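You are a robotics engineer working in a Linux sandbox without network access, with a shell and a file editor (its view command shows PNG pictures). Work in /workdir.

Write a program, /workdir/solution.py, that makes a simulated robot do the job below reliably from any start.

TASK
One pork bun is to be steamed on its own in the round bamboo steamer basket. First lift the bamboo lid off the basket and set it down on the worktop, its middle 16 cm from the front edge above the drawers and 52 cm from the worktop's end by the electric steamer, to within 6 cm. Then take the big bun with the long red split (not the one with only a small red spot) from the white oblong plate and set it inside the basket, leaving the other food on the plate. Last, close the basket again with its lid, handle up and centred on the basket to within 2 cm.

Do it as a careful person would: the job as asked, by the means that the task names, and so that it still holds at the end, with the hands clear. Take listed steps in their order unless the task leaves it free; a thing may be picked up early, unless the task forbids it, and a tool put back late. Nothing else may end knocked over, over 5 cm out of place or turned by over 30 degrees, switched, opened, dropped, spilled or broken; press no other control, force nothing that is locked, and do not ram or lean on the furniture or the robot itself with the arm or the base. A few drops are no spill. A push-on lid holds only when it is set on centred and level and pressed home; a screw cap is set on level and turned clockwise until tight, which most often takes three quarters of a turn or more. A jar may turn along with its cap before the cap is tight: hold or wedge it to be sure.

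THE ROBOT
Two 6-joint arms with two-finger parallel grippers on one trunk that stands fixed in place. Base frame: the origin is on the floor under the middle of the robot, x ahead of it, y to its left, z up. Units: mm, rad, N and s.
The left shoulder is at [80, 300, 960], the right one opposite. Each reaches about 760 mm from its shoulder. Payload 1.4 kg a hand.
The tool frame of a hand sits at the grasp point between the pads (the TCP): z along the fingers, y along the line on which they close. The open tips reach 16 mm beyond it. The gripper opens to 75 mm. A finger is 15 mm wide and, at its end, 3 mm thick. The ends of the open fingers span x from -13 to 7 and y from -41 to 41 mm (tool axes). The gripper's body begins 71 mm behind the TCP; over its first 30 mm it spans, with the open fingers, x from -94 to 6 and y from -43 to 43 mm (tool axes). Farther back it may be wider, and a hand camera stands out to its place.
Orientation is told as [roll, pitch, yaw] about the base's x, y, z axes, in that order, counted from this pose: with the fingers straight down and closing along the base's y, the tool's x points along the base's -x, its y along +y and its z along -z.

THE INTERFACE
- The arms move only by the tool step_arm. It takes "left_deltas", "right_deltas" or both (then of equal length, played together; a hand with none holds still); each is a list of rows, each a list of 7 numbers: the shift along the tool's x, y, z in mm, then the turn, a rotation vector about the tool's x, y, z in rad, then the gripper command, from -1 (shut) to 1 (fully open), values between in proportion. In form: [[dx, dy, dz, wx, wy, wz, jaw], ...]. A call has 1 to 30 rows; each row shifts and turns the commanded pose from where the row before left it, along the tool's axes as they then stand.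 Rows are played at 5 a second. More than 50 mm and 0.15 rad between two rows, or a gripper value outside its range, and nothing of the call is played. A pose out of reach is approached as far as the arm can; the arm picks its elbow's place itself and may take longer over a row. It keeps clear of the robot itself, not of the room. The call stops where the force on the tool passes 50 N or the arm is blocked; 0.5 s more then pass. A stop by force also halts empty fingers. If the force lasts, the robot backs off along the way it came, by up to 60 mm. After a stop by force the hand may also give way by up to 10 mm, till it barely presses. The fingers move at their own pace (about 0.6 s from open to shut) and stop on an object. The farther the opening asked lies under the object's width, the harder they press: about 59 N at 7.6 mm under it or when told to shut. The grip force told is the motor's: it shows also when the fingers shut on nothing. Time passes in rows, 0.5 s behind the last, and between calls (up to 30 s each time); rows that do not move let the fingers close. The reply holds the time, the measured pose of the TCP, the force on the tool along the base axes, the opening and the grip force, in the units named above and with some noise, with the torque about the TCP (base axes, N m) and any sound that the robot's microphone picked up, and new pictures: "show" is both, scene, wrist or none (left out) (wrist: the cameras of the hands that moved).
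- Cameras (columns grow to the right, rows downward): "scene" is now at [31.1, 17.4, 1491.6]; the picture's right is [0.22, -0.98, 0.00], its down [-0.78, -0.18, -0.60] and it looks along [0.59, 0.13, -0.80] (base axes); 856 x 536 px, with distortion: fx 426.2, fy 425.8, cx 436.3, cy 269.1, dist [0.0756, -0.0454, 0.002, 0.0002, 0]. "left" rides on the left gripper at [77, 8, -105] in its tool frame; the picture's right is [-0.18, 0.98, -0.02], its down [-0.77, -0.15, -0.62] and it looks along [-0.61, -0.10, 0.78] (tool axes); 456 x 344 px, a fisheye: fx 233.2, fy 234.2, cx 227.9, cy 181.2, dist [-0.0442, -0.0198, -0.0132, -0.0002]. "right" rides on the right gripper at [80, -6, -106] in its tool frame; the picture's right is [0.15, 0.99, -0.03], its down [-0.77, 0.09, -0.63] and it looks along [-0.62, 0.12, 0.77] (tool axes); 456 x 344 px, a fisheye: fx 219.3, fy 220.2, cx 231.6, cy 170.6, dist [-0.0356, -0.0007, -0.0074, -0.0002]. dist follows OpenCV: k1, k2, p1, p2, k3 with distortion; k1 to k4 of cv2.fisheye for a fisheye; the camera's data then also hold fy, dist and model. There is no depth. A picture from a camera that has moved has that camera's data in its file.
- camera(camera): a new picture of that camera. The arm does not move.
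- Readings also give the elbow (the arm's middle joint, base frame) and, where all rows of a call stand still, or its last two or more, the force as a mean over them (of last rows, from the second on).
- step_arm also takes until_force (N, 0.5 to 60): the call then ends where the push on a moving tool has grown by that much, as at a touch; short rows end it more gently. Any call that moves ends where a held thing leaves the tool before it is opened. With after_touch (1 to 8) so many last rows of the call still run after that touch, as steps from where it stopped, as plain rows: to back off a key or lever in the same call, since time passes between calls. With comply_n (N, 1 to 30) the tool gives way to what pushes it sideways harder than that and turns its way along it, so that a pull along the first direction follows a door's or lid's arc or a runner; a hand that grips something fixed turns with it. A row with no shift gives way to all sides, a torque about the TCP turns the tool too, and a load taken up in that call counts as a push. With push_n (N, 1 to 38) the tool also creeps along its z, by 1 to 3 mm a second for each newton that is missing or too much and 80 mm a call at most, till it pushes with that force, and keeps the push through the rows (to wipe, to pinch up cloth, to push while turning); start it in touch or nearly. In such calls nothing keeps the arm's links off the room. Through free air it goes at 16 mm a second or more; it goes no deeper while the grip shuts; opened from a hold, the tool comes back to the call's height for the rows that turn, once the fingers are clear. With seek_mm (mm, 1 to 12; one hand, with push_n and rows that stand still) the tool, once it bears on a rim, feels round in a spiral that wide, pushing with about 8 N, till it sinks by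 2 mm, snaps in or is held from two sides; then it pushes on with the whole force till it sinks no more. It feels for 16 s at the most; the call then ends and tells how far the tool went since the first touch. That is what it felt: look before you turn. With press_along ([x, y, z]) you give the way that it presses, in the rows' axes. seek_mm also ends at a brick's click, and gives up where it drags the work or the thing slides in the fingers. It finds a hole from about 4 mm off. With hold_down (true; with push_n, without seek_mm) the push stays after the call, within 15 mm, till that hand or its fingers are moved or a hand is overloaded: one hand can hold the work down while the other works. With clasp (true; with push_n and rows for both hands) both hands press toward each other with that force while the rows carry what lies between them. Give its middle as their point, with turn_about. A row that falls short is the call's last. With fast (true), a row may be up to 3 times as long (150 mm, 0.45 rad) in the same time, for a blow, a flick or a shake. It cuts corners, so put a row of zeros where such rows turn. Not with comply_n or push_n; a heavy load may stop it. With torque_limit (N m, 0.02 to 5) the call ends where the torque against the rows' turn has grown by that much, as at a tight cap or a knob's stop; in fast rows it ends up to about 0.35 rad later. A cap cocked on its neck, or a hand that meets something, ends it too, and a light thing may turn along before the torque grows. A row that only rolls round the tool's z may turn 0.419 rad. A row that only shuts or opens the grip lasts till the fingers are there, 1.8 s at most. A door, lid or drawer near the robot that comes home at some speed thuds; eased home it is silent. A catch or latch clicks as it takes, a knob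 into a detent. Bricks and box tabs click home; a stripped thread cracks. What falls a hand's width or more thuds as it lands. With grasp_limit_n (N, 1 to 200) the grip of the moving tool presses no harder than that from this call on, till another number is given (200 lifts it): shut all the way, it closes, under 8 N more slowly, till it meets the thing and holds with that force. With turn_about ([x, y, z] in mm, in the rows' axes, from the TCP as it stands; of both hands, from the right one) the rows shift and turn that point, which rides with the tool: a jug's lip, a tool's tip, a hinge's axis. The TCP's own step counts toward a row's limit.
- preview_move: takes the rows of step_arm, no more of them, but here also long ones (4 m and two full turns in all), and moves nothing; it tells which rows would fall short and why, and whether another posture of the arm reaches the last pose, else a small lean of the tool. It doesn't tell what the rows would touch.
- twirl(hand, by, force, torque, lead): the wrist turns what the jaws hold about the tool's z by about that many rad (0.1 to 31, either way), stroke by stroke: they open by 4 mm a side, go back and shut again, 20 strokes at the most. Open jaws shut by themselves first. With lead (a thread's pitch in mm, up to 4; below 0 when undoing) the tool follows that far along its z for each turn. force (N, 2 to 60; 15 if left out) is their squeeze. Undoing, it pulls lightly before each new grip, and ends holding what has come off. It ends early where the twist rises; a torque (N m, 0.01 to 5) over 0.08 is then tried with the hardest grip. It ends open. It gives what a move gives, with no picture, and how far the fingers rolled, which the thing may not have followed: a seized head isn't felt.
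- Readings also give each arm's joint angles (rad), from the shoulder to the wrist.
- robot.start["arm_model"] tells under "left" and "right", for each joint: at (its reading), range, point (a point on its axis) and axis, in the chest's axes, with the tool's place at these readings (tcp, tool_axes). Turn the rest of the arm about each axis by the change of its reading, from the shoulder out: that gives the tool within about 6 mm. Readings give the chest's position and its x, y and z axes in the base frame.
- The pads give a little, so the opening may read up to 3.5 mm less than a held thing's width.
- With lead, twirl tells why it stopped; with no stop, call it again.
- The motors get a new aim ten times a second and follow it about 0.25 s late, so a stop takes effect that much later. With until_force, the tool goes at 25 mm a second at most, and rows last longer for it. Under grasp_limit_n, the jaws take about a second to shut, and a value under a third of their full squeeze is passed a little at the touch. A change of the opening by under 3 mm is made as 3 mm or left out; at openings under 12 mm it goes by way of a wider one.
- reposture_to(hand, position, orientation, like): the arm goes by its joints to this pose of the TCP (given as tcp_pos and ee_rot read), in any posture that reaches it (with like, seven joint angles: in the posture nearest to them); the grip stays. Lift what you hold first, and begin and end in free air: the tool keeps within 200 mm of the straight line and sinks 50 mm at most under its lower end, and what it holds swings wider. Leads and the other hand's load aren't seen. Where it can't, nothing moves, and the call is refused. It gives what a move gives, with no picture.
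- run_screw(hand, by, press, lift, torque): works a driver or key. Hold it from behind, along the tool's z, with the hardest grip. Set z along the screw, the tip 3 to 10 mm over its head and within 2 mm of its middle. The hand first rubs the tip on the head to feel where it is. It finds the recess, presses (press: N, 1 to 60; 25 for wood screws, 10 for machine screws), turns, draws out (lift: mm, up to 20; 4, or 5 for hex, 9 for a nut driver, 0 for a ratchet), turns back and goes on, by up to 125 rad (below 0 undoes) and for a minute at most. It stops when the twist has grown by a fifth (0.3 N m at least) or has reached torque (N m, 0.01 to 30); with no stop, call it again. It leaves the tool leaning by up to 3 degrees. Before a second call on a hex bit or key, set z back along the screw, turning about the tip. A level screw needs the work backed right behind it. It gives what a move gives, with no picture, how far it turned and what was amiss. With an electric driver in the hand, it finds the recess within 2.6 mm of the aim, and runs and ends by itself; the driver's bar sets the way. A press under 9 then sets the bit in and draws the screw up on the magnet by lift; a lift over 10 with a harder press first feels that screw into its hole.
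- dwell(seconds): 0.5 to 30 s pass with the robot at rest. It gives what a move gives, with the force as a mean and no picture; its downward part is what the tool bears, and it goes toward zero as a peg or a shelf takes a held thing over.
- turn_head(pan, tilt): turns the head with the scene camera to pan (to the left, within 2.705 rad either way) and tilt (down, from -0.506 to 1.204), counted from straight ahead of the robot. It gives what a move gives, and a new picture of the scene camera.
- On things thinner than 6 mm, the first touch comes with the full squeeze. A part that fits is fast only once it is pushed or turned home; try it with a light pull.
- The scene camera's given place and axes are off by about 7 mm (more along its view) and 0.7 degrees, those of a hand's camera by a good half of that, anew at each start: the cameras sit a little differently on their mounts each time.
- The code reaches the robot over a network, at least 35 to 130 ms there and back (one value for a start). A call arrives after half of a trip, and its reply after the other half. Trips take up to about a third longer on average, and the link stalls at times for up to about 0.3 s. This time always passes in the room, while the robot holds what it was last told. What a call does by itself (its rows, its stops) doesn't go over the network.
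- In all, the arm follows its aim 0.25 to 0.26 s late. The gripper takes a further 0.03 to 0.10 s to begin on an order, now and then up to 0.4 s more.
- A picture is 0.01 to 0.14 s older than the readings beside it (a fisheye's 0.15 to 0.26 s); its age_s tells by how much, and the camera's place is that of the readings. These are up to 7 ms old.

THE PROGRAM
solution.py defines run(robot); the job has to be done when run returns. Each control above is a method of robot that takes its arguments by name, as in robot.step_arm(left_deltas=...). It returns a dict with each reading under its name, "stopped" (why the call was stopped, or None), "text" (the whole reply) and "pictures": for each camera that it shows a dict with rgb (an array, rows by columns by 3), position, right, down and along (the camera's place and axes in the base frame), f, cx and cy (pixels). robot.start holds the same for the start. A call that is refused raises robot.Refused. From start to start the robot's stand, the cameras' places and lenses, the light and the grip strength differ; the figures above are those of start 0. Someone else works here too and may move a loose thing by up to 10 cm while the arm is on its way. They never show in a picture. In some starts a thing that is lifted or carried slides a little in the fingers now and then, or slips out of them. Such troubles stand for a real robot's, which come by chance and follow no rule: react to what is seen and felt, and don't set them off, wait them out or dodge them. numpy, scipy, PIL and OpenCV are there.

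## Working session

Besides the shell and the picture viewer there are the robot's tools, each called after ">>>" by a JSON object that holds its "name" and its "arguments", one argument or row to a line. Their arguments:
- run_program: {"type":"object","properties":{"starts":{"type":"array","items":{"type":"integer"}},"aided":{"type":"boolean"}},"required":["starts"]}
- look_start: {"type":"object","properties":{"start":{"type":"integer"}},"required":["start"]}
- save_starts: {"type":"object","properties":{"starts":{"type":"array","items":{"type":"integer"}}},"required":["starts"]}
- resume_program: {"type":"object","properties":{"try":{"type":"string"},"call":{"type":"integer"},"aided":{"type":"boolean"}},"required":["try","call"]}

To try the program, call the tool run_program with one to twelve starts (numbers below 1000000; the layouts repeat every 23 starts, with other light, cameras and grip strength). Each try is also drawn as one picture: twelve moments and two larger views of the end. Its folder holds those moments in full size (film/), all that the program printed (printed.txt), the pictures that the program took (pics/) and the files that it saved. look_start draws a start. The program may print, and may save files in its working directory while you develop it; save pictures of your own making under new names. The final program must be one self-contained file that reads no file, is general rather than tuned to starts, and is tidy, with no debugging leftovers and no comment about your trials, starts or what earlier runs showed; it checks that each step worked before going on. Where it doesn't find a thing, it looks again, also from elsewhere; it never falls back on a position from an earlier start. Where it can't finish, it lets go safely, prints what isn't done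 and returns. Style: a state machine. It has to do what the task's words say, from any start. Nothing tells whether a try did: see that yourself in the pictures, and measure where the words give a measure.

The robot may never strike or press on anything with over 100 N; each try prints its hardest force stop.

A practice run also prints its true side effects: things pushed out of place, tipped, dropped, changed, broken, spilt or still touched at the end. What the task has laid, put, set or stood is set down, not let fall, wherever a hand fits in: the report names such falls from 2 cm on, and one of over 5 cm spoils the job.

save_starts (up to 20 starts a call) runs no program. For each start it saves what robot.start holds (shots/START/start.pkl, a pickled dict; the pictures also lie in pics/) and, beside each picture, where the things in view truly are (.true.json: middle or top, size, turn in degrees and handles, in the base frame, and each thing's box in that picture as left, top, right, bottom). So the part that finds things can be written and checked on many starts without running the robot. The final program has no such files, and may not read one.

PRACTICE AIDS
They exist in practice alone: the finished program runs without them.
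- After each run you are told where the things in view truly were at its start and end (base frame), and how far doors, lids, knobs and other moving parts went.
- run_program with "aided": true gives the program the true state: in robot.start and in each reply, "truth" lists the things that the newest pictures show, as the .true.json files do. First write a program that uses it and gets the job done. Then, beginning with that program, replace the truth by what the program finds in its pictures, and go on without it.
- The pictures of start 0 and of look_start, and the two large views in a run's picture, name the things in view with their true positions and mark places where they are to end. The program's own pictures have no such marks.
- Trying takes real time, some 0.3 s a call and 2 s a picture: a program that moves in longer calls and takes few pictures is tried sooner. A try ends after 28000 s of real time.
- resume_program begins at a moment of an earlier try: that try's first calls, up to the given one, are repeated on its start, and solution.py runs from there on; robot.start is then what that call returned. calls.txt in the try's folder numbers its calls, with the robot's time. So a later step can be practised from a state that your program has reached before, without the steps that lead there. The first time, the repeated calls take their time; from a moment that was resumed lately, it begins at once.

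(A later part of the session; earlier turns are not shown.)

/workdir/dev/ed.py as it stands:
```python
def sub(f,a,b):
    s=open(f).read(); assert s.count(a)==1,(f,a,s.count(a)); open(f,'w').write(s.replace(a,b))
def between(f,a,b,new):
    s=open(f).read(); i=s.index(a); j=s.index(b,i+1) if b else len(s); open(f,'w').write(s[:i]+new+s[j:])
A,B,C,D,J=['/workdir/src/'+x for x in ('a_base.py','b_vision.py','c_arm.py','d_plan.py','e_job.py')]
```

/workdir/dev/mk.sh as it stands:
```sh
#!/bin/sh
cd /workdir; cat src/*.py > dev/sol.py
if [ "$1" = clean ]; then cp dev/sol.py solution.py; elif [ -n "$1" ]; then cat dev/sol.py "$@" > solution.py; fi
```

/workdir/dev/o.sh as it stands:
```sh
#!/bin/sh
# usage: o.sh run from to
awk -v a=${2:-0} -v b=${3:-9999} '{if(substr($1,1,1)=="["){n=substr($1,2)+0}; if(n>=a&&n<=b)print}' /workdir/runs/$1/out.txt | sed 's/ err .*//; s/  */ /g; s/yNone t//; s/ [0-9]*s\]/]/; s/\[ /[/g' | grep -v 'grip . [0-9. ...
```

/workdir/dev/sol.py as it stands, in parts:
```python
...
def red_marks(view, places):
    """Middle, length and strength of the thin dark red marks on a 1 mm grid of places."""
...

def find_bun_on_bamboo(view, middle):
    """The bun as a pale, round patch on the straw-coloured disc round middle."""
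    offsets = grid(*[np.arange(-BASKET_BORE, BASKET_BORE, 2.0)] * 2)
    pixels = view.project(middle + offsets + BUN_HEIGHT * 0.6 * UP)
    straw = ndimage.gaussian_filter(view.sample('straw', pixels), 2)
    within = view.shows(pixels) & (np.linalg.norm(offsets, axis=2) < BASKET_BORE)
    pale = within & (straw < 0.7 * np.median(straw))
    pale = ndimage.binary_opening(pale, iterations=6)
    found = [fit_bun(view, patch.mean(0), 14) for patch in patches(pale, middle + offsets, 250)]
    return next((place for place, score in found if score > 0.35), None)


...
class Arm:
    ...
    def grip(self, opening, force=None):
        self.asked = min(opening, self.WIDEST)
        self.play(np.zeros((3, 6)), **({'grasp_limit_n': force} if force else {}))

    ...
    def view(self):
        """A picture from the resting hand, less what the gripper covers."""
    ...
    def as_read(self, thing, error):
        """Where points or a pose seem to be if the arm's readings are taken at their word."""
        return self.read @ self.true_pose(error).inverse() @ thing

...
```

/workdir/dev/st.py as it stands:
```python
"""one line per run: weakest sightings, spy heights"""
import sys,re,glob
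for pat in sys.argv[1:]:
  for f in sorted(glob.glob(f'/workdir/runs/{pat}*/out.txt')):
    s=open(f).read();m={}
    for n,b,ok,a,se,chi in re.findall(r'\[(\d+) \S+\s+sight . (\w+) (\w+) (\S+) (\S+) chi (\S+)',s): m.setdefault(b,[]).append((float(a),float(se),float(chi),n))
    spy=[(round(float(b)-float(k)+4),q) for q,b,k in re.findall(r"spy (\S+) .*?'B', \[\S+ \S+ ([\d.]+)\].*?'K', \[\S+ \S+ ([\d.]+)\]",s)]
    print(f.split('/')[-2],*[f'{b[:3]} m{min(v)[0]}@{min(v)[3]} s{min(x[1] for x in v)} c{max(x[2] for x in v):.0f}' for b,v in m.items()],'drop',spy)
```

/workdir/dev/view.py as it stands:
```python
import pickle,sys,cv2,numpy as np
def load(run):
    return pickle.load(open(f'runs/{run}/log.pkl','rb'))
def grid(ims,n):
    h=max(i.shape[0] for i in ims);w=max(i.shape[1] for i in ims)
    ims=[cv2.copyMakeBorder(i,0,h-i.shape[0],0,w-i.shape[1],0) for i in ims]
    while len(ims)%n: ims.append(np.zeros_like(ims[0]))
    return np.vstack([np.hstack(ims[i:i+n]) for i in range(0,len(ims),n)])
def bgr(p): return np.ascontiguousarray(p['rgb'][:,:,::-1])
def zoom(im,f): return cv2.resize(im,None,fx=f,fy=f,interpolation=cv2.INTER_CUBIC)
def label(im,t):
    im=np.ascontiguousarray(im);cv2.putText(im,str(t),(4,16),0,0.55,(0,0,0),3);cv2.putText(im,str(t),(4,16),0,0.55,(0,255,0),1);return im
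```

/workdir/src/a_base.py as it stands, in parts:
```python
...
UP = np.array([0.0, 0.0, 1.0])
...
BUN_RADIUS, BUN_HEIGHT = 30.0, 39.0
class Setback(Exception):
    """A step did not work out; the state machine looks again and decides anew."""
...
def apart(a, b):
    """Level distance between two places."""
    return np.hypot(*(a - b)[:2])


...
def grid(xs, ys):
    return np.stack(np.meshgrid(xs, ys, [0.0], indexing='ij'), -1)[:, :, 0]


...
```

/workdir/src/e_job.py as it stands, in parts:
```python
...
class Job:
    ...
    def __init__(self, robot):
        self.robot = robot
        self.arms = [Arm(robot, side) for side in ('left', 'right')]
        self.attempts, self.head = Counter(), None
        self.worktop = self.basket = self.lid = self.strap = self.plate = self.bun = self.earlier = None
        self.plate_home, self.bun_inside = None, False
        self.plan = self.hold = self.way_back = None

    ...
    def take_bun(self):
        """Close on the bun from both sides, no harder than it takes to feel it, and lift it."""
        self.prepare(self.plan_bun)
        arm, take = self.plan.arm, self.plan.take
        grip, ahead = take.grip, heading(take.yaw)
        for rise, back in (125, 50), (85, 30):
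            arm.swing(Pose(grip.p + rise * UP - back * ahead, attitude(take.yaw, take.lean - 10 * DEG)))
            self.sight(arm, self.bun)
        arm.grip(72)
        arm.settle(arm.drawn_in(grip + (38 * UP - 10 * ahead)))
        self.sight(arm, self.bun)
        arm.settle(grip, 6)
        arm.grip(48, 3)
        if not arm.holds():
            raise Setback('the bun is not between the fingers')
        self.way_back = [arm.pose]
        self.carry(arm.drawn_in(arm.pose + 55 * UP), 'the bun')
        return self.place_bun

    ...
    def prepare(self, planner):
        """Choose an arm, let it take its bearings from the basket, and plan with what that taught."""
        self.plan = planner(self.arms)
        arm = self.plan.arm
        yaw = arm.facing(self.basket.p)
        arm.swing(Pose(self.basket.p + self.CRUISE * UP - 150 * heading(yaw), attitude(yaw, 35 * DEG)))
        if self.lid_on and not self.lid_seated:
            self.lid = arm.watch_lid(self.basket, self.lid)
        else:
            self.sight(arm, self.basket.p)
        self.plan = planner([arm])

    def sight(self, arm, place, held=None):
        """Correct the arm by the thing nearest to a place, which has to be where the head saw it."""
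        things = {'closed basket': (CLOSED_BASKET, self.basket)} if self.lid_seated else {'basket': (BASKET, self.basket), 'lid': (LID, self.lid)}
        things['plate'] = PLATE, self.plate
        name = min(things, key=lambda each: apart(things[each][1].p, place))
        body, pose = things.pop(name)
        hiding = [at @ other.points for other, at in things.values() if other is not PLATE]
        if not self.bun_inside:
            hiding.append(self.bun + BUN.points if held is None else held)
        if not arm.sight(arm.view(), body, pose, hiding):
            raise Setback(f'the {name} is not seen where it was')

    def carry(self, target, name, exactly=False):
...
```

View /workdir/tmp/a.png

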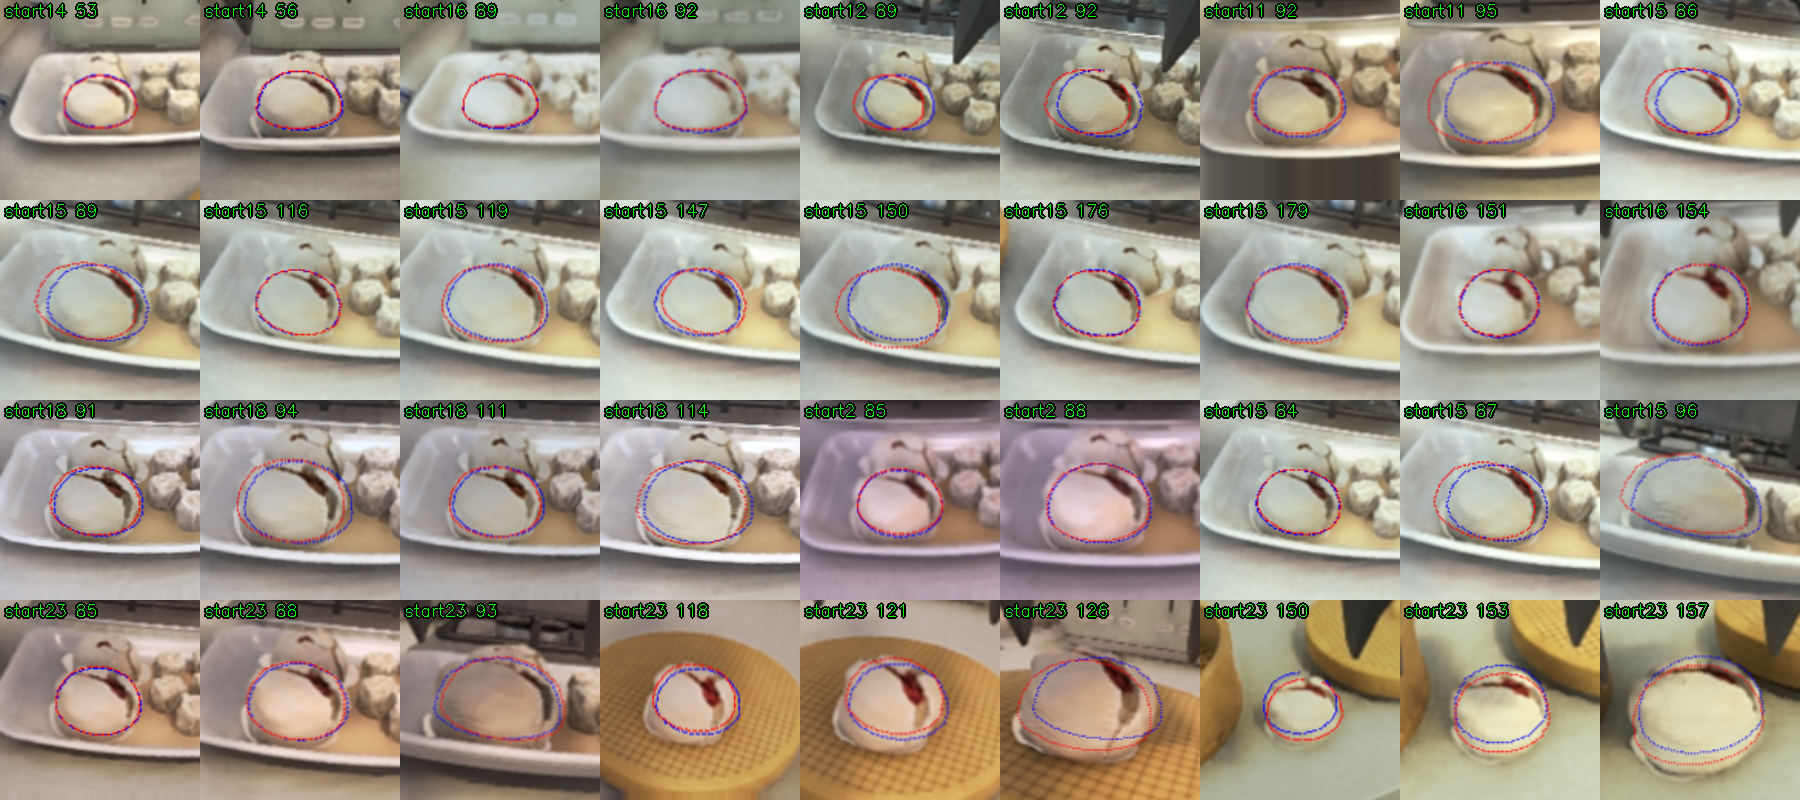

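```bash
cd /workdir && grep -n "def give_up\|def plate_route\|def let_go" src/e_job.py && cat > tmp/e.py <<'E'
import sys;sys.path.insert(0,'dev')
from ed import *
sub(B,'''def find_bun_on_bamboo(''','''def shows_split(view, bun):
    """Whether a red mark shows where the top of a bun at this place would be."""
    top = bun + (BUN_HEIGHT - 5) * UP + grid(*[np.arange(-40.0, 41)] * 2)
    return any(strength > 0.2 and apart(middle, bun) < 25 for middle, _, strength in red_marks(view, top))


def find_bun_on_bamboo(''')
sub(J,'''            self.sight(arm, self.bun)
        arm.grip(72)
''','''            view = self.sight(arm, self.bun)
        confirmed = any(apart(place, self.bun) < 10 for place in self.doubted)
        if not confirmed and not shows_split(view, arm.as_read(self.bun, arm.error)):
            self.doubted.append(self.bun)
            raise Setback('the bun is not seen where it was')
        arm.grip(72)
''')
sub(J,"self.plate_home, self.bun_inside = None, False","self.plate_home, self.bun_inside, self.doubted = None, False, []")
sub(J,'''        if not arm.sight(arm.view(), body, pose, hiding):
            raise Setback(f'the {name} is not seen where it was')
''','''        view = arm.view()
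        if not arm.sight(view, body, pose, hiding):
            raise Setback(f'the {name} is not seen where it was')
        return view
''')
sub(J,'''        self.plan = planner([arm])
''','''        self.plan = planner([arm])
        if self.plan.margin < -15:
            raise Setback('no grip is within reach')
''')
E
python3 tmp/e.py && dev/mk.sh dev/dbg.py
```

```text
191:    def give_up(self):
235:    def plate_route(self):
294:    def let_go(self):
```

>>> {"name": "run_program", "arguments": {
  "starts": [6],
  "aided": true
}}

```text
start 6: the program ran to its end; ended at 332 s after 211 calls; force stops 0; side effects: none; picture: runs/031_start6/film.png
truly, at the start (base frame, mm): bamboo basket lid middle [589.0, 172.0, 996.0], turned -84.0 degrees; front worktop strip top [627.0, -407.0, 907.0], turned -84.0 degrees; split pork bun middle [782.0, 49.0, 929.0]; bamboo steamer top [589.0, 172.0, 923.0], turned -84.0 degrees; bamboo steamer middle [589.0, 172.0, 942.0], turned -84.0 degrees; top middle unit pan drawer middle [736.0, -397.0, 776.0], slid to 0.0 (shut 0.0, open 475.0); top left unit drawer middle [679.0, 151.0, 777.0], slid to 0.0 (shut 0.0, open 475.0)
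truly, at the end (base frame, mm): bamboo basket lid middle [589.0, 171.0, 996.0], turned -15.0 degrees; front worktop strip top [627.0, -407.0, 907.0], turned -84.0 degrees; bamboo steamer middle [589.0, 172.0, 942.0], turned -84.0 degrees
truly, parts that move: top middle unit pan drawer slides from 0 (shut) to 475 (open) mm: 0 at the start, 0 to 0 on the way, 0 at the end; top left unit drawer slides from 0 (shut) to 475 (open) mm: 0 at the start, 0 to 0 on the way, 0 at the end; start button slides from 0 (shut) to 2 (open) mm: -0 at the start, -0 to -0 on the way, -0 at the end; keep-warm button slides from 0 (shut) to 2 (open) mm: -0 at the start, -0 to -0 on the way, -0 at the end; right browning dial turns from 0 (shut) to 240 (open) degrees: 48 at the start, 48 to 48 on the way, 48 at the end; right stop button slides from 0 (shut) to 2 (open) mm: -0 at the start, -0 to -0 on the way, -0 at the end; steamer timer knob turns from 0 (shut) to 270 (open) degrees: 0 at the start, 0 to 0 on the way, 0 at the end; left browning dial turns from 0 (shut) to 240 (open) degrees: 48 at the start, 48 to 48 on the way, 48 at the end
{'take_plate': 2, 'take_lid': 2, 'take_bun': 1}
Done: the split bun is in the basket and the lid is on.
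```

```bash
cd /workdir && dev/o.sh 031_start6 | grep -v sight | cut -c1-150; python3 dev/st.py 031
```

```text
[8] basket [165.7 -247.8 0. ] lid [165.8 -248.8 63.5] [0.3 -0.3] strap -88 plate [374.5 -438.5] 2.3 bun [347.9 -394.2 6. ]
[8] truth D [161.4 -241.6 88.4] y-84.0 t0 B [339.3 -385.7 21.4]  K [161.4 -241.6 34.4] y-84.0 t0
[8] plan_bun_move left m -93 take m-93 y-19 l54 leave m14 y-14 l36
[8] TAKE_PLATE
[8] plan_plate_slide right m 17
[11] mount r [0.6 0.8 -0.7] ['0.69', '0.68']
[11] plan_plate_slide right m 18
[12] grip r 26 25.8 0.1
[28] touch r None [0.5 1.6 -1.5]
[33] grip r 0 6.7 19.5
[40] grip r 19 18.8 0.1
[45] basket [165.7 -247.8 0. ] lid [165.3 -248.5 63.5] [0.3 -0.4] strap -86 plate [168.9 -777.7] 0.0 bun [141.4 -731.8 6. ]
[45] truth D [161.4 -241.6 88.4] y-84.0 t0 B [130.8 -722.2 22.4]  K [161.4 -241.6 34.4] y-84.0 t0 P [161.5 -771. 9.4] y-84.0 t0
[45] TAKE_LID
[45] plan_lid_move left m 14 take m17 y-71 l64 leave m14 y-36 l64
[48] mount l [0. 0. 0.] ['0.65', '0.64']
[48] plan_lid_move left m 14 take m16 y-71 l64 leave m14 y-36 l64
[49] grip l 50 50.1 0.1
[62] touch l None [2.1 -1.2 2. ]
[64] grip l 0 7.6 41.6
[69] LAY_LID
[78] touch l None [-0.1 -1.3 4.1]
[79] grip l 36 35.8 0.1
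[84] basket [166.2 -248.3 0. ] lid [162.5 -507.9 0. ] [-0. 0.] strap -32 plate [169. -777.5] -0.0 bun [141.7 -731.8 6. ]
[84] truth D [156. -501.7 24.4] y-36.0 t0 B [130.8 -722.2 22.4]  K [161.4 -241.6 34.4] y-84.0 t0 P [161.5 -771. 9.4] y-84.0 t0
[84] TAKE_BUN
[84] plan_bun_move right m 5 take m15 y4 l51 leave m-1 y41 l60
[87] plan_bun_move right m 7 take m15 y4 l51 leave m1 y41 l62
[94] grip r 72 72.0 0.1
[99] grip r 48 46.2 1.2
[100] PLACE_BUN
[109] spy 46.2 1.0 ('B', [583.0, 173.0, 948.0]) ('K', [589.0, 172.0, 942.0])
[115] basket [166.1 -248.4 0. ] lid [162.4 -508. 0. ] [-0. 0.] strap -32 plate [169.2 -777.7] -0.0 bun True
[115] truth D [156. -501.7 24.4] y-36.0 t0 B [158.9 -237.3 31.4]  K [161.4 -241.6 34.4] y-84.0 t0 P [161.5 -771. 9.4] y-84.0 t0
[115] TAKE_LID
[115] plan_lid_move left m 18 take m18 y-32 l62 leave m52 y-14 l62
[118] mount l [-5.1 -1.4 5.1] ['0.67', '0.64']
[118] plan_lid_move left m 15 take m15 y-32 l62 leave m50 y-14 l62
[119] grip l 50 49.6 0.1
[131] settle l [-0.7 -1. 2.4] slack 15
[137] touch l None [-0.5 0.3 1.8]
[139] grip l 0 7.6 41.6
[141] SEAT_LID
[144] grip r 14 15.1 0.1
[147] watch 0.94 0.41 guess [-3.6 0.2 86.6] seen [-3.8 0.6 88.8] [-1. 3.] true (array([-4., 0., 81.]), 2)
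[151] watch 1.00 0.34 guess [-0.9 -0.9 79.6] seen [0.7 2.4 81.7] [2. -1.6] true (array([-2., 0., 72.]), 2)
[155] watch 0.98 0.37 guess [1.6 -0.4 81.2] seen [0.8 -2.4 82.2] [0.1 -0.4] true (array([-1., -4., 72.]), 0)
[158] watch 0.95 0.37 guess [-1.2 0.1 79.3] seen [-0.9 0.1 79.1] [0.2 0. ] true (array([-3., -2., 69.]), 1)
[168] touch l None [1.4 -0. 0.5]
[169] grip l 36 35.6 0.1
[176] basket [165.5 -248.1 0. ] lid [164.7 -249.4 63.5] [0.2 -0.5] strap -10 plate [169.2 -777.7] -0.0 bun True
[176] truth D [161.3 -242.6 88.4] y-15.0 t0 B [158.9 -237.3 31.4]  K [161.4 -241.6 34.4] y-84.0 t0 P [161.5 -771. 9.4] y-84.0 t0
[176] TAKE_PLATE
[176] plan_plate_slide right m 14
[179] plan_plate_slide right m 19
[180] grip r 26 26.9 0.1
[196] touch r None [1.8 -0.1 -1.4]
[200] grip r 0 4.5 20.6
[211] basket [165.6 -248.1 0. ] lid [165. -249.8 63.5] [0.3 -0.3] strap -8 plate [373.9 -430.2] 3.5 bun True
[211] truth D [161.3 -242.6 88.4] y-15.0 t0 K [161.4 -241.6 34.4] y-84.0 t0
Done: the split bun is in the basket and the lid is on.
031_start6 CLO m0.88@52 s0.56 c4 PLA m0.87@97 s0.5 c6 BAS m0.83@104 s0.64 c2 LID m0.91@125 s0.57 c2 drop [(10, '46.2')]
```

>>> {"name": "run_program", "arguments": {
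  "starts": [2,3,11,16,18,12],
  "aided": true
}}

```text
start 2: the program ran to its end; ended at 333 s after 210 calls; force stops 0; side effects: none; picture: runs/032_start2/film.png
truly, at the start (base frame, mm): bamboo basket lid middle [570.0, 140.0, 985.0], turned -86.0 degrees; front worktop strip top [591.0, -440.0, 896.0], turned -86.0 degrees; split pork bun middle [759.0, 12.0, 919.0]; bamboo steamer top [570.0, 140.0, 912.0], turned -86.0 degrees; bamboo steamer middle [570.0, 140.0, 932.0], turned -86.0 degrees; top middle unit pan drawer middle [701.0, -432.0, 765.0], slid to 0.0 (shut 0.0, open 475.0); top left unit drawer middle [660.0, 116.0, 766.0], slid to 0.0 (shut 0.0, open 475.0); shumai dumpling middle [769.0, -103.0, 913.0]; shumai dumpling middle [766.0, -62.0, 913.0]; steamer timer knob middle [741.0, 278.0, 969.0], turned to 0.0 degrees (shut 0.0, open 270.0); shumai dumpling middle [798.0, -109.0, 913.0]
truly, at the end (base frame, mm): bamboo basket lid middle [571.0, 138.0, 985.0], turned -18.0 degrees; front worktop strip top [591.0, -440.0, 896.0], turned -86.0 degrees; bamboo steamer middle [571.0, 139.0, 932.0], turned -82.0 degrees
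truly, parts that move: top middle unit pan drawer slides from 0 (shut) to 475 (open) mm: 0 at the start, 0 to 0 on the way, 0 at the end; top left unit drawer slides from 0 (shut) to 475 (open) mm: 0 at the start, 0 to 0 on the way, 0 at the end; steamer timer knob turns from 0 (shut) to 270 (open) degrees: 0 at the start, 0 to 0 on the way, 0 at the end; start button slides from 0 (shut) to 2 (open) mm: -0 at the start, -0 to -0 on the way, -0 at the end; keep-warm button slides from 0 (shut) to 2 (open) mm: -0 at the start, -0 to -0 on the way, -0 at the end; left browning dial turns from 0 (shut) to 240 (open) degrees: 48 at the start, 48 to 48 on the way, 48 at the end; left stop button slides from 0 (shut) to 2 (open) mm: -0 at the start, -0 to -0 on the way, -0 at the end; left reheat button slides from 0 (shut) to 2 (open) mm: -0 at the start, -0 to -0 on the way, -0 at the end
{'take_plate': 2, 'take_lid': 2, 'take_bun': 1}
Done: the split bun is in the basket and the lid is on.

start 3: the program ran to its end; ended at 594 s after 355 calls; force stops 0; side effects: none; picture: runs/032_start3/film.png
truly, at the start (base frame, mm): bamboo basket lid middle [480.0, 105.0, 990.0], turned -89.0 degrees; front worktop strip top [463.0, -475.0, 902.0], turned -89.0 degrees; split pork bun middle [660.0, -36.0, 925.0]; bamboo steamer middle [480.0, 105.0, 937.0], turned -89.0 degrees; steamer timer knob middle [659.0, 231.0, 975.0], turned to 0.0 degrees (shut 0.0, open 270.0); keep-warm button middle [667.0, 179.0, 957.0], slid to -0.0 (shut 0.0, open 2.0); start button middle [667.0, 144.0, 957.0], slid to -0.0 (shut 0.0, open 2.0); top middle unit pan drawer middle [573.0, -475.0, 771.0], slid to 0.0 (shut 0.0, open 475.0); top left unit drawer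 middle [568.0, 75.0, 772.0], slid to 0.0 (shut 0.0, open 475.0)
truly, at the end (base frame, mm): bamboo basket lid middle [483.0, 107.0, 990.0], turned 44.0 degrees; front worktop strip top [463.0, -475.0, 902.0], turned -89.0 degrees; split pork bun middle [481.0, 108.0, 934.0]; bamboo steamer middle [481.0, 105.0, 937.0], turned -89.0 degrees; top middle unit pan drawer middle [573.0, -475.0, 771.0], slid to 0.0 (shut 0.0, open 475.0)
truly, parts that move: steamer timer knob turns from 0 (shut) to 270 (open) degrees: 0 at the start, 0 to 0 on the way, 0 at the end; keep-warm button slides from 0 (shut) to 2 (open) mm: -0 at the start, -0 to -0 on the way, -0 at the end; start button slides from 0 (shut) to 2 (open) mm: -0 at the start, -0 to -0 on the way, -0 at the end; top middle unit pan drawer slides from 0 (shut) to 475 (open) mm: 0 at the start, 0 to 0 on the way, 0 at the end; top left unit drawer slides from 0 (shut) to 475 (open) mm: 0 at the start, 0 to 0 on the way, 0 at the end; right browning dial turns from 0 (shut) to 240 (open) degrees: 48 at the start, 48 to 48 on the way, 48 at the end; right stop button slides from 0 (shut) to 2 (open) mm: -0 at the start, -0 to -0 on the way, -0 at the end; left browning dial turns from 0 (shut) to 240 (open) degrees: 48 at the start, 48 to 48 on the way, 48 at the end
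{'take_plate': 2, 'take_lid': 5, 'take_bun': 1, 'recover': 3}
seat_lid: the lid is not over the basket
seat_lid: the lid is not over the basket
seat_lid: the right hand does not get to its place
Done: the split bun is in the basket and the lid is on.

start 11: the program ran to its end; ended at 391 s after 245 calls; force stops 0; side effects: none; picture: runs/032_start11/film.png
truly, at the start (base frame, mm): bamboo basket lid middle [558.0, 210.0, 998.0], turned -92.0 degrees; split pork bun middle [730.0, 61.0, 931.0]; bamboo steamer top [558.0, 210.0, 925.0], turned -92.0 degrees; bamboo steamer middle [558.0, 210.0, 945.0], turned -92.0 degrees; top middle unit pan drawer middle [623.0, -374.0, 778.0], slid to 0.0 (shut 0.0, open 475.0); top left unit drawer middle [644.0, 176.0, 779.0], slid to 0.0 (shut 0.0, open 475.0); second left unit drawer middle [644.0, 176.0, 637.0], slid to 0.0 (shut 0.0, open 475.0); steamer timer knob middle [743.0, 328.0, 982.0], turned to 0.0 degrees (shut 0.0, open 270.0)
truly, at the end (base frame, mm): bamboo basket lid middle [557.0, 206.0, 998.0], turned -11.0 degrees; front worktop strip top [513.0, -369.0, 909.0], turned -92.0 degrees; bamboo steamer middle [557.0, 210.0, 945.0], turned -89.0 degrees
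truly, parts that move: top middle unit pan drawer slides from 0 (shut) to 475 (open) mm: 0 at the start, 0 to 0 on the way, 0 at the end; top left unit drawer slides from 0 (shut) to 475 (open) mm: 0 at the start, 0 to 0 on the way, 0 at the end; second left unit drawer slides from 0 (shut) to 475 (open) mm: 0 at the start, 0 to 0 on the way, 0 at the end; steamer timer knob turns from 0 (shut) to 270 (open) degrees: 0 at the start, 0 to 0 on the way, 0 at the end; keep-warm button slides from 0 (shut) to 2 (open) mm: -0 at the start, -0 to -0 on the way, -0 at the end; start button slides from 0 (shut) to 2 (open) mm: -0 at the start, -0 to -0 on the way, -0 at the end; left browning dial turns from 0 (shut) to 240 (open) degrees: 48 at the start, 48 to 48 on the way, 48 at the end; left stop button slides from 0 (shut) to 2 (open) mm: -0 at the start, -0 to -0 on the way, -0 at the end
{'take_plate': 2, 'take_lid': 2, 'take_bun': 2}
Done: the split bun is in the basket and the lid is on.

start 16: the program ran to its end; ended at 287 s after 197 calls; force stops 0; side effects: none; picture: runs/032_start16/film.png
truly, at the start (base frame, mm): bamboo basket lid middle [452.0, 126.0, 995.0], turned -91.0 degrees; front worktop strip top [423.0, -453.0, 906.0], turned -91.0 degrees; split pork bun middle [629.0, -18.0, 929.0]; bamboo steamer middle [452.0, 126.0, 942.0], turned -91.0 degrees; steamer timer knob middle [633.0, 249.0, 979.0], turned to 0.0 degrees (shut 0.0, open 270.0); keep-warm button middle [640.0, 196.0, 961.0], slid to -0.0 (shut 0.0, open 2.0); start button middle [639.0, 161.0, 961.0], slid to -0.0 (shut 0.0, open 2.0); top middle unit pan drawer middle [532.0, -455.0, 775.0], slid to 0.0 (shut 0.0, open 475.0); top left unit drawer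 middle [539.0, 95.0, 776.0], slid to 0.0 (shut 0.0, open 475.0)
truly, at the end (base frame, mm): bamboo basket lid middle [384.0, 93.0, 1000.0], turned -31.0 degrees; front worktop strip top [423.0, -453.0, 906.0], turned -91.0 degrees; bamboo steamer middle [390.0, 97.0, 942.0], turned -88.0 degrees; top middle unit pan drawer middle [532.0, -455.0, 775.0], slid to 0.0 (shut 0.0, open 475.0); dutch oven lid middle [706.0, -389.0, 1064.0], turned -53.0 degrees
truly, parts that move: steamer timer knob turns from 0 (shut) to 270 (open) degrees: 0 at the start, 0 to 0 on the way, 0 at the end; keep-warm button slides from 0 (shut) to 2 (open) mm: -0 at the start, -0 to -0 on the way, -0 at the end; start button slides from 0 (shut) to 2 (open) mm: -0 at the start, -0 to -0 on the way, -0 at the end; top middle unit pan drawer slides from 0 (shut) to 475 (open) mm: 0 at the start, 0 to 0 on the way, 0 at the end; top left unit drawer slides from 0 (shut) to 475 (open) mm: 0 at the start, 0 to 0 on the way, 0 at the end; left browning dial turns from 0 (shut) to 240 (open) degrees: 48 at the start, 48 to 48 on the way, 48 at the end; right stop button slides from 0 (shut) to 2 (open) mm: -0 at the start, -0 to -0 on the way, -0 at the end; right browning dial turns from 0 (shut) to 240 (open) degrees: 48 at the start, 48 to 48 on the way, 48 at the end
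{'take_lid': 2, 'take_bun': 2, 'recover': 1}
take_bun: the plate is not seen where it was
Done: the split bun is in the basket and the lid is on.

start 18: the program ran to its end; ended at 335 s after 202 calls; force stops 0; side effects: none; picture: runs/032_start18/film.png
truly, at the start (base frame, mm): bamboo basket lid middle [530.0, 209.0, 988.0], turned -84.0 degrees; front worktop strip top [567.0, -371.0, 899.0], turned -84.0 degrees; split pork bun middle [723.0, 85.0, 922.0]; bamboo steamer top [530.0, 209.0, 915.0], turned -84.0 degrees; bamboo steamer middle [530.0, 209.0, 934.0], turned -84.0 degrees; top left unit drawer middle [621.0, 187.0, 769.0], slid to 0.0 (shut 0.0, open 475.0); top middle unit pan drawer middle [676.0, -361.0, 768.0], slid to 0.0 (shut 0.0, open 475.0); steamer timer knob middle [697.0, 351.0, 972.0], turned to 0.0 degrees (shut 0.0, open 270.0); keep-warm button middle [710.0, 299.0, 954.0], slid to -0.0 (shut 0.0, open 2.0); start button middle [713.0, 264.0, 954.0], slid to -0.0 (shut 0.0, open 2.0); second left unit drawer middle [621.0, 187.0, 627.0], slid to 0.0 (shut 0.0, open 475.0)
truly, at the end (base frame, mm): bamboo basket lid middle [533.0, 209.0, 988.0], turned -9.0 degrees; front worktop strip top [567.0, -371.0, 899.0], turned -84.0 degrees; bamboo steamer middle [531.0, 209.0, 934.0], turned -83.0 degrees
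truly, parts that move: top left unit drawer slides from 0 (shut) to 475 (open) mm: 0 at the start, 0 to 0 on the way, 0 at the end; top middle unit pan drawer slides from 0 (shut) to 475 (open) mm: 0 at the start, 0 to 0 on the way, 0 at the end; steamer timer knob turns from 0 (shut) to 270 (open) degrees: 0 at the start, 0 to 0 on the way, 0 at the end; keep-warm button slides from 0 (shut) to 2 (open) mm: -0 at the start, -0 to -0 on the way, -0 at the end; start button slides from 0 (shut) to 2 (open) mm: -0 at the start, -0 to -0 on the way, -0 at the end; second left unit drawer slides from 0 (shut) to 475 (open) mm: 0 at the start, 0 to 0 on the way, 0 at the end; left browning dial turns from 0 (shut) to 240 (open) degrees: 48 at the start, 48 to 48 on the way, 48 at the end; left stop button slides from 0 (shut) to 2 (open) mm: -0 at the start, -0 to -0 on the way, -0 at the end
{'take_plate': 2, 'take_lid': 2, 'take_bun': 1}
Done: the split bun is in the basket and the lid is on.

start 12: the program ran to its end; ended at 359 s after 219 calls; force stops 0; side effects: none; picture: runs/032_start12/film.png
truly, at the start (base frame, mm): bamboo basket lid middle [628.0, -37.0, 992.0], turned -87.0 degrees; front worktop strip top [633.0, -617.0, 903.0], turned -87.0 degrees; split pork bun middle [813.0, -171.0, 926.0]; bamboo steamer middle [628.0, -37.0, 939.0], turned -87.0 degrees; top left unit drawer middle [717.0, -64.0, 773.0], slid to 0.0 (shut 0.0, open 475.0); shumai dumpling middle [819.0, -285.0, 921.0]; shumai dumpling middle [817.0, -244.0, 921.0]
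truly, at the end (base frame, mm): bamboo basket lid middle [628.0, -36.0, 992.0], turned -155.0 degrees; front worktop strip top [633.0, -617.0, 903.0], turned -87.0 degrees; split pork bun middle [626.0, -37.0, 936.0]; bamboo steamer middle [627.0, -37.0, 939.0], turned -87.0 degrees
truly, parts that move: top left unit drawer slides from 0 (shut) to 475 (open) mm: 0 at the start, 0 to 0 on the way, 0 at the end; start button slides from 0 (shut) to 2 (open) mm: -0 at the start, -0 to -0 on the way, -0 at the end; keep-warm button slides from 0 (shut) to 2 (open) mm: -0 at the start, -0 to -0 on the way, -0 at the end; steamer timer knob turns from 0 (shut) to 270 (open) degrees: 0 at the start, 0 to 0 on the way, 0 at the end; left browning dial turns from 0 (shut) to 240 (open) degrees: 48 at the start, 48 to 48 on the way, 48 at the end; left stop button slides from 0 (shut) to 2 (open) mm: -0 at the start, -0 to -0 on the way, -0 at the end; top middle unit pan drawer slides from 0 (shut) to 475 (open) mm: 0 at the start, 0 to 0 on the way, 0 at the end; left reheat button slides from 0 (shut) to 2 (open) mm: -0 at the start, -0 to -0 on the way, -0 at the end
{'take_plate': 2, 'take_lid': 2, 'take_bun': 2, 'recover': 1}
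take_bun: stopped in row 1 (right hand): the held thing left the tool; the commanded pose is now the measured one
Done: the split bun is in the basket and the lid is on.
```

```bash
cd /workdir && python3 dev/st.py 032; dev/o.sh 032_start16 40 200 | cut -c1-150
```

```text
032_start11 CLO m0.8@55 s0.49 c2 PLA m0.72@96 s0.49 c4 BAS m0.89@185 s0.42 c1 LID m0.85@105 s0.57 c2 drop [(21, '47.9'), (6, '43.4')]
032_start12 CLO m0.79@52 s0.56 c2 PLA m0.77@197 s0.51 c6 BAS m0.69@170 s0.51 c4 LID m1.0@148 s0.53 c0 drop [(7, '46.4')]
032_start16 CLO m0.79@13 s0.63 c8 BAS m0.77@88 s0.5 c30 PLA m0.41@56 s0.75 c10 LID m0.91@109 s0.71 c1 drop [(1, '47.9')]
032_start18 CLO m0.81@48 s0.54 c1 PLA m0.75@179 s0.53 c7 BAS m0.7@105 s0.64 c8 LID m0.81@124 s0.56 c3 drop [(2, '47.7')]
032_start2 CLO m0.87@52 s0.49 c6 PLA m0.64@186 s0.52 c4 BAS m0.72@107 s0.62 c6 LID m0.96@128 s0.5 c3 drop [(1, '43.9')]
032_start3 CLO m0.89@49 s0.54 c2 PLA m0.81@92 s0.47 c4 BAS m0.79@103 s0.47 c2 LID m0.9@122 s0.52 c1 drop [(6, '48.0')]
[44] touch l None [1.1 -1.7 2.1]
[45] grip l 36 36.3 0.2
[50] basket [164.5 -247.7 0. ] lid [171.8 -523.6 0. ] [-0. 0.] strap -44 plate [378.4 -438. ] 2.4 bun [348.8 -392.1 6. ]
[50] truth D [164.9 -507.5 38.7] y-47.0 t0 B [340.8 -375.9 35.7]  K [160.5 -233.5 48.7] y-88.0 t0
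[50] TAKE_BUN
[50] plan_bun_move right m 11 take m11 y-5 l51 leave m14 y46 l36
[53] mount r [0.6 -2.2 2.7] ['0.68', '0.59']
[53] sight r BASKET True 1.00 0.91 chi 29.9 d [48.4 4.9 -25.1]
[53] plan_bun_move right m 16 take m16 y-5 l45 leave m14 y46 l36
[56] sight r PLATE False 0.41 0.93 chi 0.3 d [0.1 -0.6 -1.3]
take_bun: the plate is not seen where it was
[56] RECOVER
[61] basket [105.3 -272.4 0. ] lid [171.9 -523.7 0. ] [-0. 0.] strap -44 plate [378.4 -438.1] 2.4 bun [349.5 -392.3 6. ]
[61] truth D [164.9 -507.5 38.7] y-47.0 t0 B [340.8 -375.9 35.7]  K [100.7 -258. 48.7] y-88.0 t0
[61] TAKE_BUN
[61] plan_bun_move right m 16 take m16 y-5 l45 leave m14 y49 l36
[65] sight r BASKET True 0.89 0.88 chi 19.8 d [-47.4 -26.2 5.9]
[65] plan_bun_move right m 11 take m11 y-5 l51 leave m14 y49 l36
[68] sight r PLATE True 0.92 0.98 chi 10.4 d [2.8 -2.2 -0.9]
[71] sight r PLATE True 0.87 0.97 chi 1.1 d [1.1 -0.9 -1.9]
[72] grip r 72 71.9 0.1
[78] settle r [0.4 1.1 -4. ] slack 6
[80] sight r PLATE True 0.89 0.75 chi 1.6 d [3.4 -1.7 -2.3]
[83] grip r 48 47.9 1.1
[84] PLACE_BUN
[88] sight r BASKET True 0.77 0.50 chi 3.6 d [-7.1 -2.9 1.3]
[93] spy 47.9 0.6 ('B', [393.0, 101.0, 939.0]) ('K', [390.0, 102.0, 942.0])
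[99] basket [105.3 -272.3 0. ] lid [171.9 -523.6 0. ] [-0. 0.] strap -44 plate [378.4 -438. ] 2.4 bun True
[99] truth D [164.9 -507.5 38.7] y-47.0 t0 B [102.7 -262. 44.7]  K [100.7 -258. 48.7] y-88.0 t0
[99] TAKE_LID
[99] plan_lid_move left m 33 take m33 y-44 l50 leave m42 y-32 l50
[102] mount l [0. 0. 0.] ['0.66', '0.53']
[102] sight l BASKET True 0.93 0.79 chi 7.1 d [9.3 1.4 -0.8]
[102] plan_lid_move left m 37 take m37 y-44 l50 leave m41 y-32 l50
[106] sight l LID True 0.99 0.71 chi 0.7 d [2.3 -0.9 -2. ]
[109] sight l LID True 0.91 0.83 chi 0.5 d [-1. -2. 0.6]
[116] touch l None [1.4 -1.8 0.8]
[118] grip l 0 7.3 43.8
[124] SEAT_LID
[127] grip r 14 13.9 0.1
[130] sight r BASKET True 0.94 0.81 chi 1.1 d [1.6 -1.4 -1. ]
[130] sight r BASKET True 0.93 0.82 chi 0.2 d [-0. -0.1 -0.5]
[130] watch 0.78 0.48 guess [0.8 1.3 98.5] seen [4.1 3.4 101.9] [-1.9 0.1] true (array([-3., 1., 93.]), 0)
[135] sight r BASKET True 0.94 0.65 chi 0.0 d [0.2 0.3 -0.4]
[135] sight r BASKET True 0.94 0.65 chi 0.0 d [0.1 0.2 -0.2]
[135] watch 0.60 0.36 guess [0.3 0.6 81. ] seen [-1.4 1.9 79. ] [0.5 -2.7] true (array([-7., -2., 72.]), 2)
[139] sight r BASKET True 0.94 0.64 chi 0.0 d [-0. -0. -0.1]
[139] sight r BASKET True 0.94 0.64 chi 0.0 d [-0. 0. -0.1]
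[139] watch 0.75 0.37 guess [0.7 0.2 80.3] seen [2.2 0.6 82.2] [0.7 0.1] true (array([-4., -4., 73.]), 3)
[143] sight r BASKET True 0.94 0.64 chi 0.0 d [-0.2 -0.2 0.1]
[143] sight r BASKET True 0.92 0.65 chi 0.0 d [-0.2 -0.1 -0. ]
[143] watch 0.69 0.38 guess [-0.5 0.4 80.3] seen [-0.3 1.6 80.4] [0.6 0.2] true (array([-6., -3., 71.]), 2)
[149] touch l None [1.4 -1.2 5. ]
[152] sight r BASKET True 0.91 0.64 chi 0.1 d [-0.2 1.1 -0.1]
[152] sight r BASKET True 0.90 0.65 chi 0.0 d [-0. 0.1 -0.1]
[152] watch 0.72 0.38 guess [-0.1 0.4 80.5] seen [-1.6 0.7 82. ] [0.5 -0.3] true (array([-7., -2., 72.]), 2)
[159] touch l None [1.7 -0.7 5.3]
[165] sight r BASKET True 0.94 0.65 chi 0.0 d [-0.3 0.6 -0. ]
[165] sight r BASKET True 0.95 0.64 chi 0.0 d [0.1 0.2 -0.2]
[165] watch 0.77 0.37 guess [-0.1 0.2 80.5] seen [0.8 1.5 81. ] [0. 0.1] true (array([-5., -2., 70.]), 3)
[170] touch l None [1.4 -1.4 6.1]
[174] sight r BASKET True 0.91 0.64 chi 0.0 d [0.5 0.2 0.1]
[174] sight r BASKET True 0.91 0.64 chi 0.0 d [-0. 0.1 -0.1]
[174] watch 0.80 0.38 guess [0.4 -0.6 80.3] seen [1. 0.1 79.5] [0.1 0.1] true (array([-5., -3., 69.]), 2)
[179] touch l None [2. -1. 5.]
[183] sight r BASKET True 0.92 0.65 chi 0.0 d [0.4 0.4 0. ]
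[183] sight r BASKET True 0.91 0.64 chi 0.0 d [-0. 0.1 0. ]
[183] watch 0.73 0.38 guess [-0.1 -0. 80.8] seen [1.4 0.7 81.5] [-0.1 0.3] true (array([-4., -3., 70.]), 2)
[189] touch l None [1.3 -1.6 5.8]
[190] grip l 36 36.3 0.1
[197] basket [104. -277.4 0. ] lid [101. -282.1 64. ] [-0.9 0.4] strap -26 plate [378.4 -438. ] 2.3 bun True
[197] truth D [94.8 -267.1 106.7] y-31.0 t3 B [100.7 -262. 44.7]  K [100.8 -263. 48.7] y-88.0 t0
Done: the split bun is in the basket and the lid is on.
```

```bash
cd /workdir && dev/o.sh 032_start3 108 325 | grep -v "sight.*True" | cut -c1-150
```

```text
[109] spy 48.0 0.8 ('B', [479.0, 107.0, 939.0]) ('K', [480.0, 105.0, 937.0])
[110] grip r 62.0 62.0 0.1
[115] basket [166.7 -247.9 0. ] lid [167.3 -520.3 0. ] [-0. 0.] strap -44 plate [159.4 -777.5] -0.5 bun True
[115] truth D [161.6 -517.1 19.7] y-48.0 t0 B [163. -241.1 26.7]  K [162. -244.1 29.7] y-89.0 t0 P [156.4 -775.1 5.7] y-90.0 t0
[115] TAKE_LID
[115] plan_lid_move right m 14 take m58 y-44 l50 leave m14 y43 l50
[118] plan_lid_move right m 14 take m58 y-44 l50 leave m14 y43 l50
[119] grip r 50 50.8 0.1
[132] touch r None [2. -1.2 -0.9]
[134] grip r 0 7.8 42.4
[138] SEAT_LID
seat_lid: the lid is not over the basket
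[144] RECOVER
[149] grip r 22.4 22.3 0.1
[154] basket [166.7 -247.9 0. ] lid [168. -517.7 0. ] [-0. 0.] strap -40 plate [159.2 -777.6] -0.4 bun True
[154] truth D [161.6 -514.1 19.7] y-44.0 t0 B [163. -241.1 26.7]  K [162. -244.1 29.7] y-89.0 t0 P [156.4 -775.1 5.7] y-90.0 t0
[154] TAKE_LID
[154] plan_lid_move right m 14 take m69 y-40 l50 leave m14 y43 l50
[157] plan_lid_move right m 14 take m69 y-40 l50 leave m14 y43 l50
[158] grip r 50 49.6 0.1
[171] touch r None [2.3 -0.5 -1.4]
[173] grip r 0 7.8 42.1
[176] SEAT_LID
seat_lid: the lid is not over the basket
[182] RECOVER
[187] grip r 22.4 22.3 0.1
[192] basket [166.6 -247.9 0. ] lid [172.2 -515.4 0. ] [-0. 0.] strap -36 plate [159.7 -777.6] -0.5 bun True
[192] truth D [165.7 -512.1 19.7] y-39.0 t0 B [163. -241.1 26.7]  K [162. -244.1 29.7] y-89.0 t0 P [156.4 -775.1 5.7] y-90.0 t0
[192] TAKE_LID
[192] plan_lid_move right m 14 take m78 y-36 l50 leave m14 y43 l50
[195] plan_lid_move right m 14 take m77 y-36 l50 leave m14 y43 l50
[196] grip r 50 49.9 0.1
[209] touch r None [3.6 0.3 -1. ]
[211] grip r 0 7.8 42.0
[213] SEAT_LID
[216] grip l 14 14.3 0.1
[219] watch 0.94 0.29 guess [-1.2 -2.1 86.9] seen [-3.1 -4.9 81.8] [0.7 -1.9] true (array([-1., -5., 71.]), 2)
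[226] watch 0.97 0.31 guess [0.5 -0. 79.9] seen [1.5 3.1 74.9] [2.8 -2.6] true (array([3., 2., 64.]), 4)
seat_lid: the right hand does not get to its place
[232] RECOVER
[237] grip r 22.4 22.3 0.1
[242] basket [166.6 -247.9 0. ] lid [177.7 -509.6 0. ] [-0. 0.] strap -30 plate [159.8 -777.4] -0.4 bun True
[242] truth D [171.7 -506.2 19.7] y-35.0 t0 B [163. -241.1 26.7]  K [162. -244.1 29.7] y-89.0 t0 P [156.4 -775.1 5.7] y-90.0 t0
[242] TAKE_LID
[242] plan_lid_move right m 14 take m82 y-30 l50 leave m14 y43 l50
[245] plan_lid_move right m 14 take m82 y-30 l50 leave m14 y43 l50
[246] grip r 50 49.9 0.2
[259] touch r None [3.5 0.4 -1.2]
[261] grip r 0 7.8 41.9
[263] SEAT_LID
[269] watch 0.97 0.27 guess [-1.7 -2.1 91.7] seen [-2.9 -7.5 87.3] [-0.3 -2.2] true (array([-1., -7., 76.]), 1)
[273] watch 0.95 0.32 guess [0.4 1.2 81.1] seen [-1.7 3.6 81.7] [0.1 0.6] true (array([1., 4., 70.]), 2)
[279] settle r [-0.6 -0.7 -2.1] slack 17
[281] watch 0.92 0.30 guess [-0.9 -0.9 78.5] seen [-0.9 -0.9 77.4] [0. 0.9] true (array([2., -1., 66.]), 2)
[287] touch r None [1.4 1.1 8. ]
[291] watch 1.00 0.29 guess [-0.6 -0.3 79.5] seen [1. -3. 78.9] [-0.6 -0.1] true (array([3., -2., 68.]), 1)
[295] watch 0.97 0.30 guess [0.7 -0. 79.8] seen [0.3 0.2 79.7] [-0.3 -0.2] true (array([3., 0., 69.]), 0)
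[298] touch r None [0.2 -1. 14. ]
[306] watch 0.94 0.30 guess [-0.5 0.5 79.9] seen [-0.5 0.3 80.5] [-0.4 -0.5] true (array([2., 1., 69.]), 0)
[314] touch r None [0.3 0.6 0.3]
[322] basket [166.7 -247.8 0. ] lid [167.9 -245.9 63.4] [-0.3 -0.8] strap 40 plate [163.8 -777.5] -0.4 bun True
[322] truth D [165. -242.1 82.7] y44.0 t0 B [163. -241.1 26.7]  K [163. -244.1 29.7] y-89.0 t0 P [156.4 -775.1 5.7] y-90.0 t0
[322] TAKE_PLATE
[322] plan_plate_slide right m 24
[325] plan_plate_slide right m 24
```

```bash
cd /workdir && cat > tmp/t5.py <<'E'
import sys;sys.path.insert(0,'dev')
from view import *
fs=[('032_start16',n) for n in (130,135,143)]+[('032_start3',n) for n in (144,182,226)]
ims=[]
for r,n in fs:
    im=cv2.imread(f'runs/{r}/h{n:03d}.png');ims.append(label(cv2.resize(im[110:320,120:340],None,fx=3,fy=3,interpolation=2),f'{r} {n}'))
cv2.imwrite('tmp/a.png',grid(ims,3))
E
python3 tmp/t5.py
```

```text
(no output)
```

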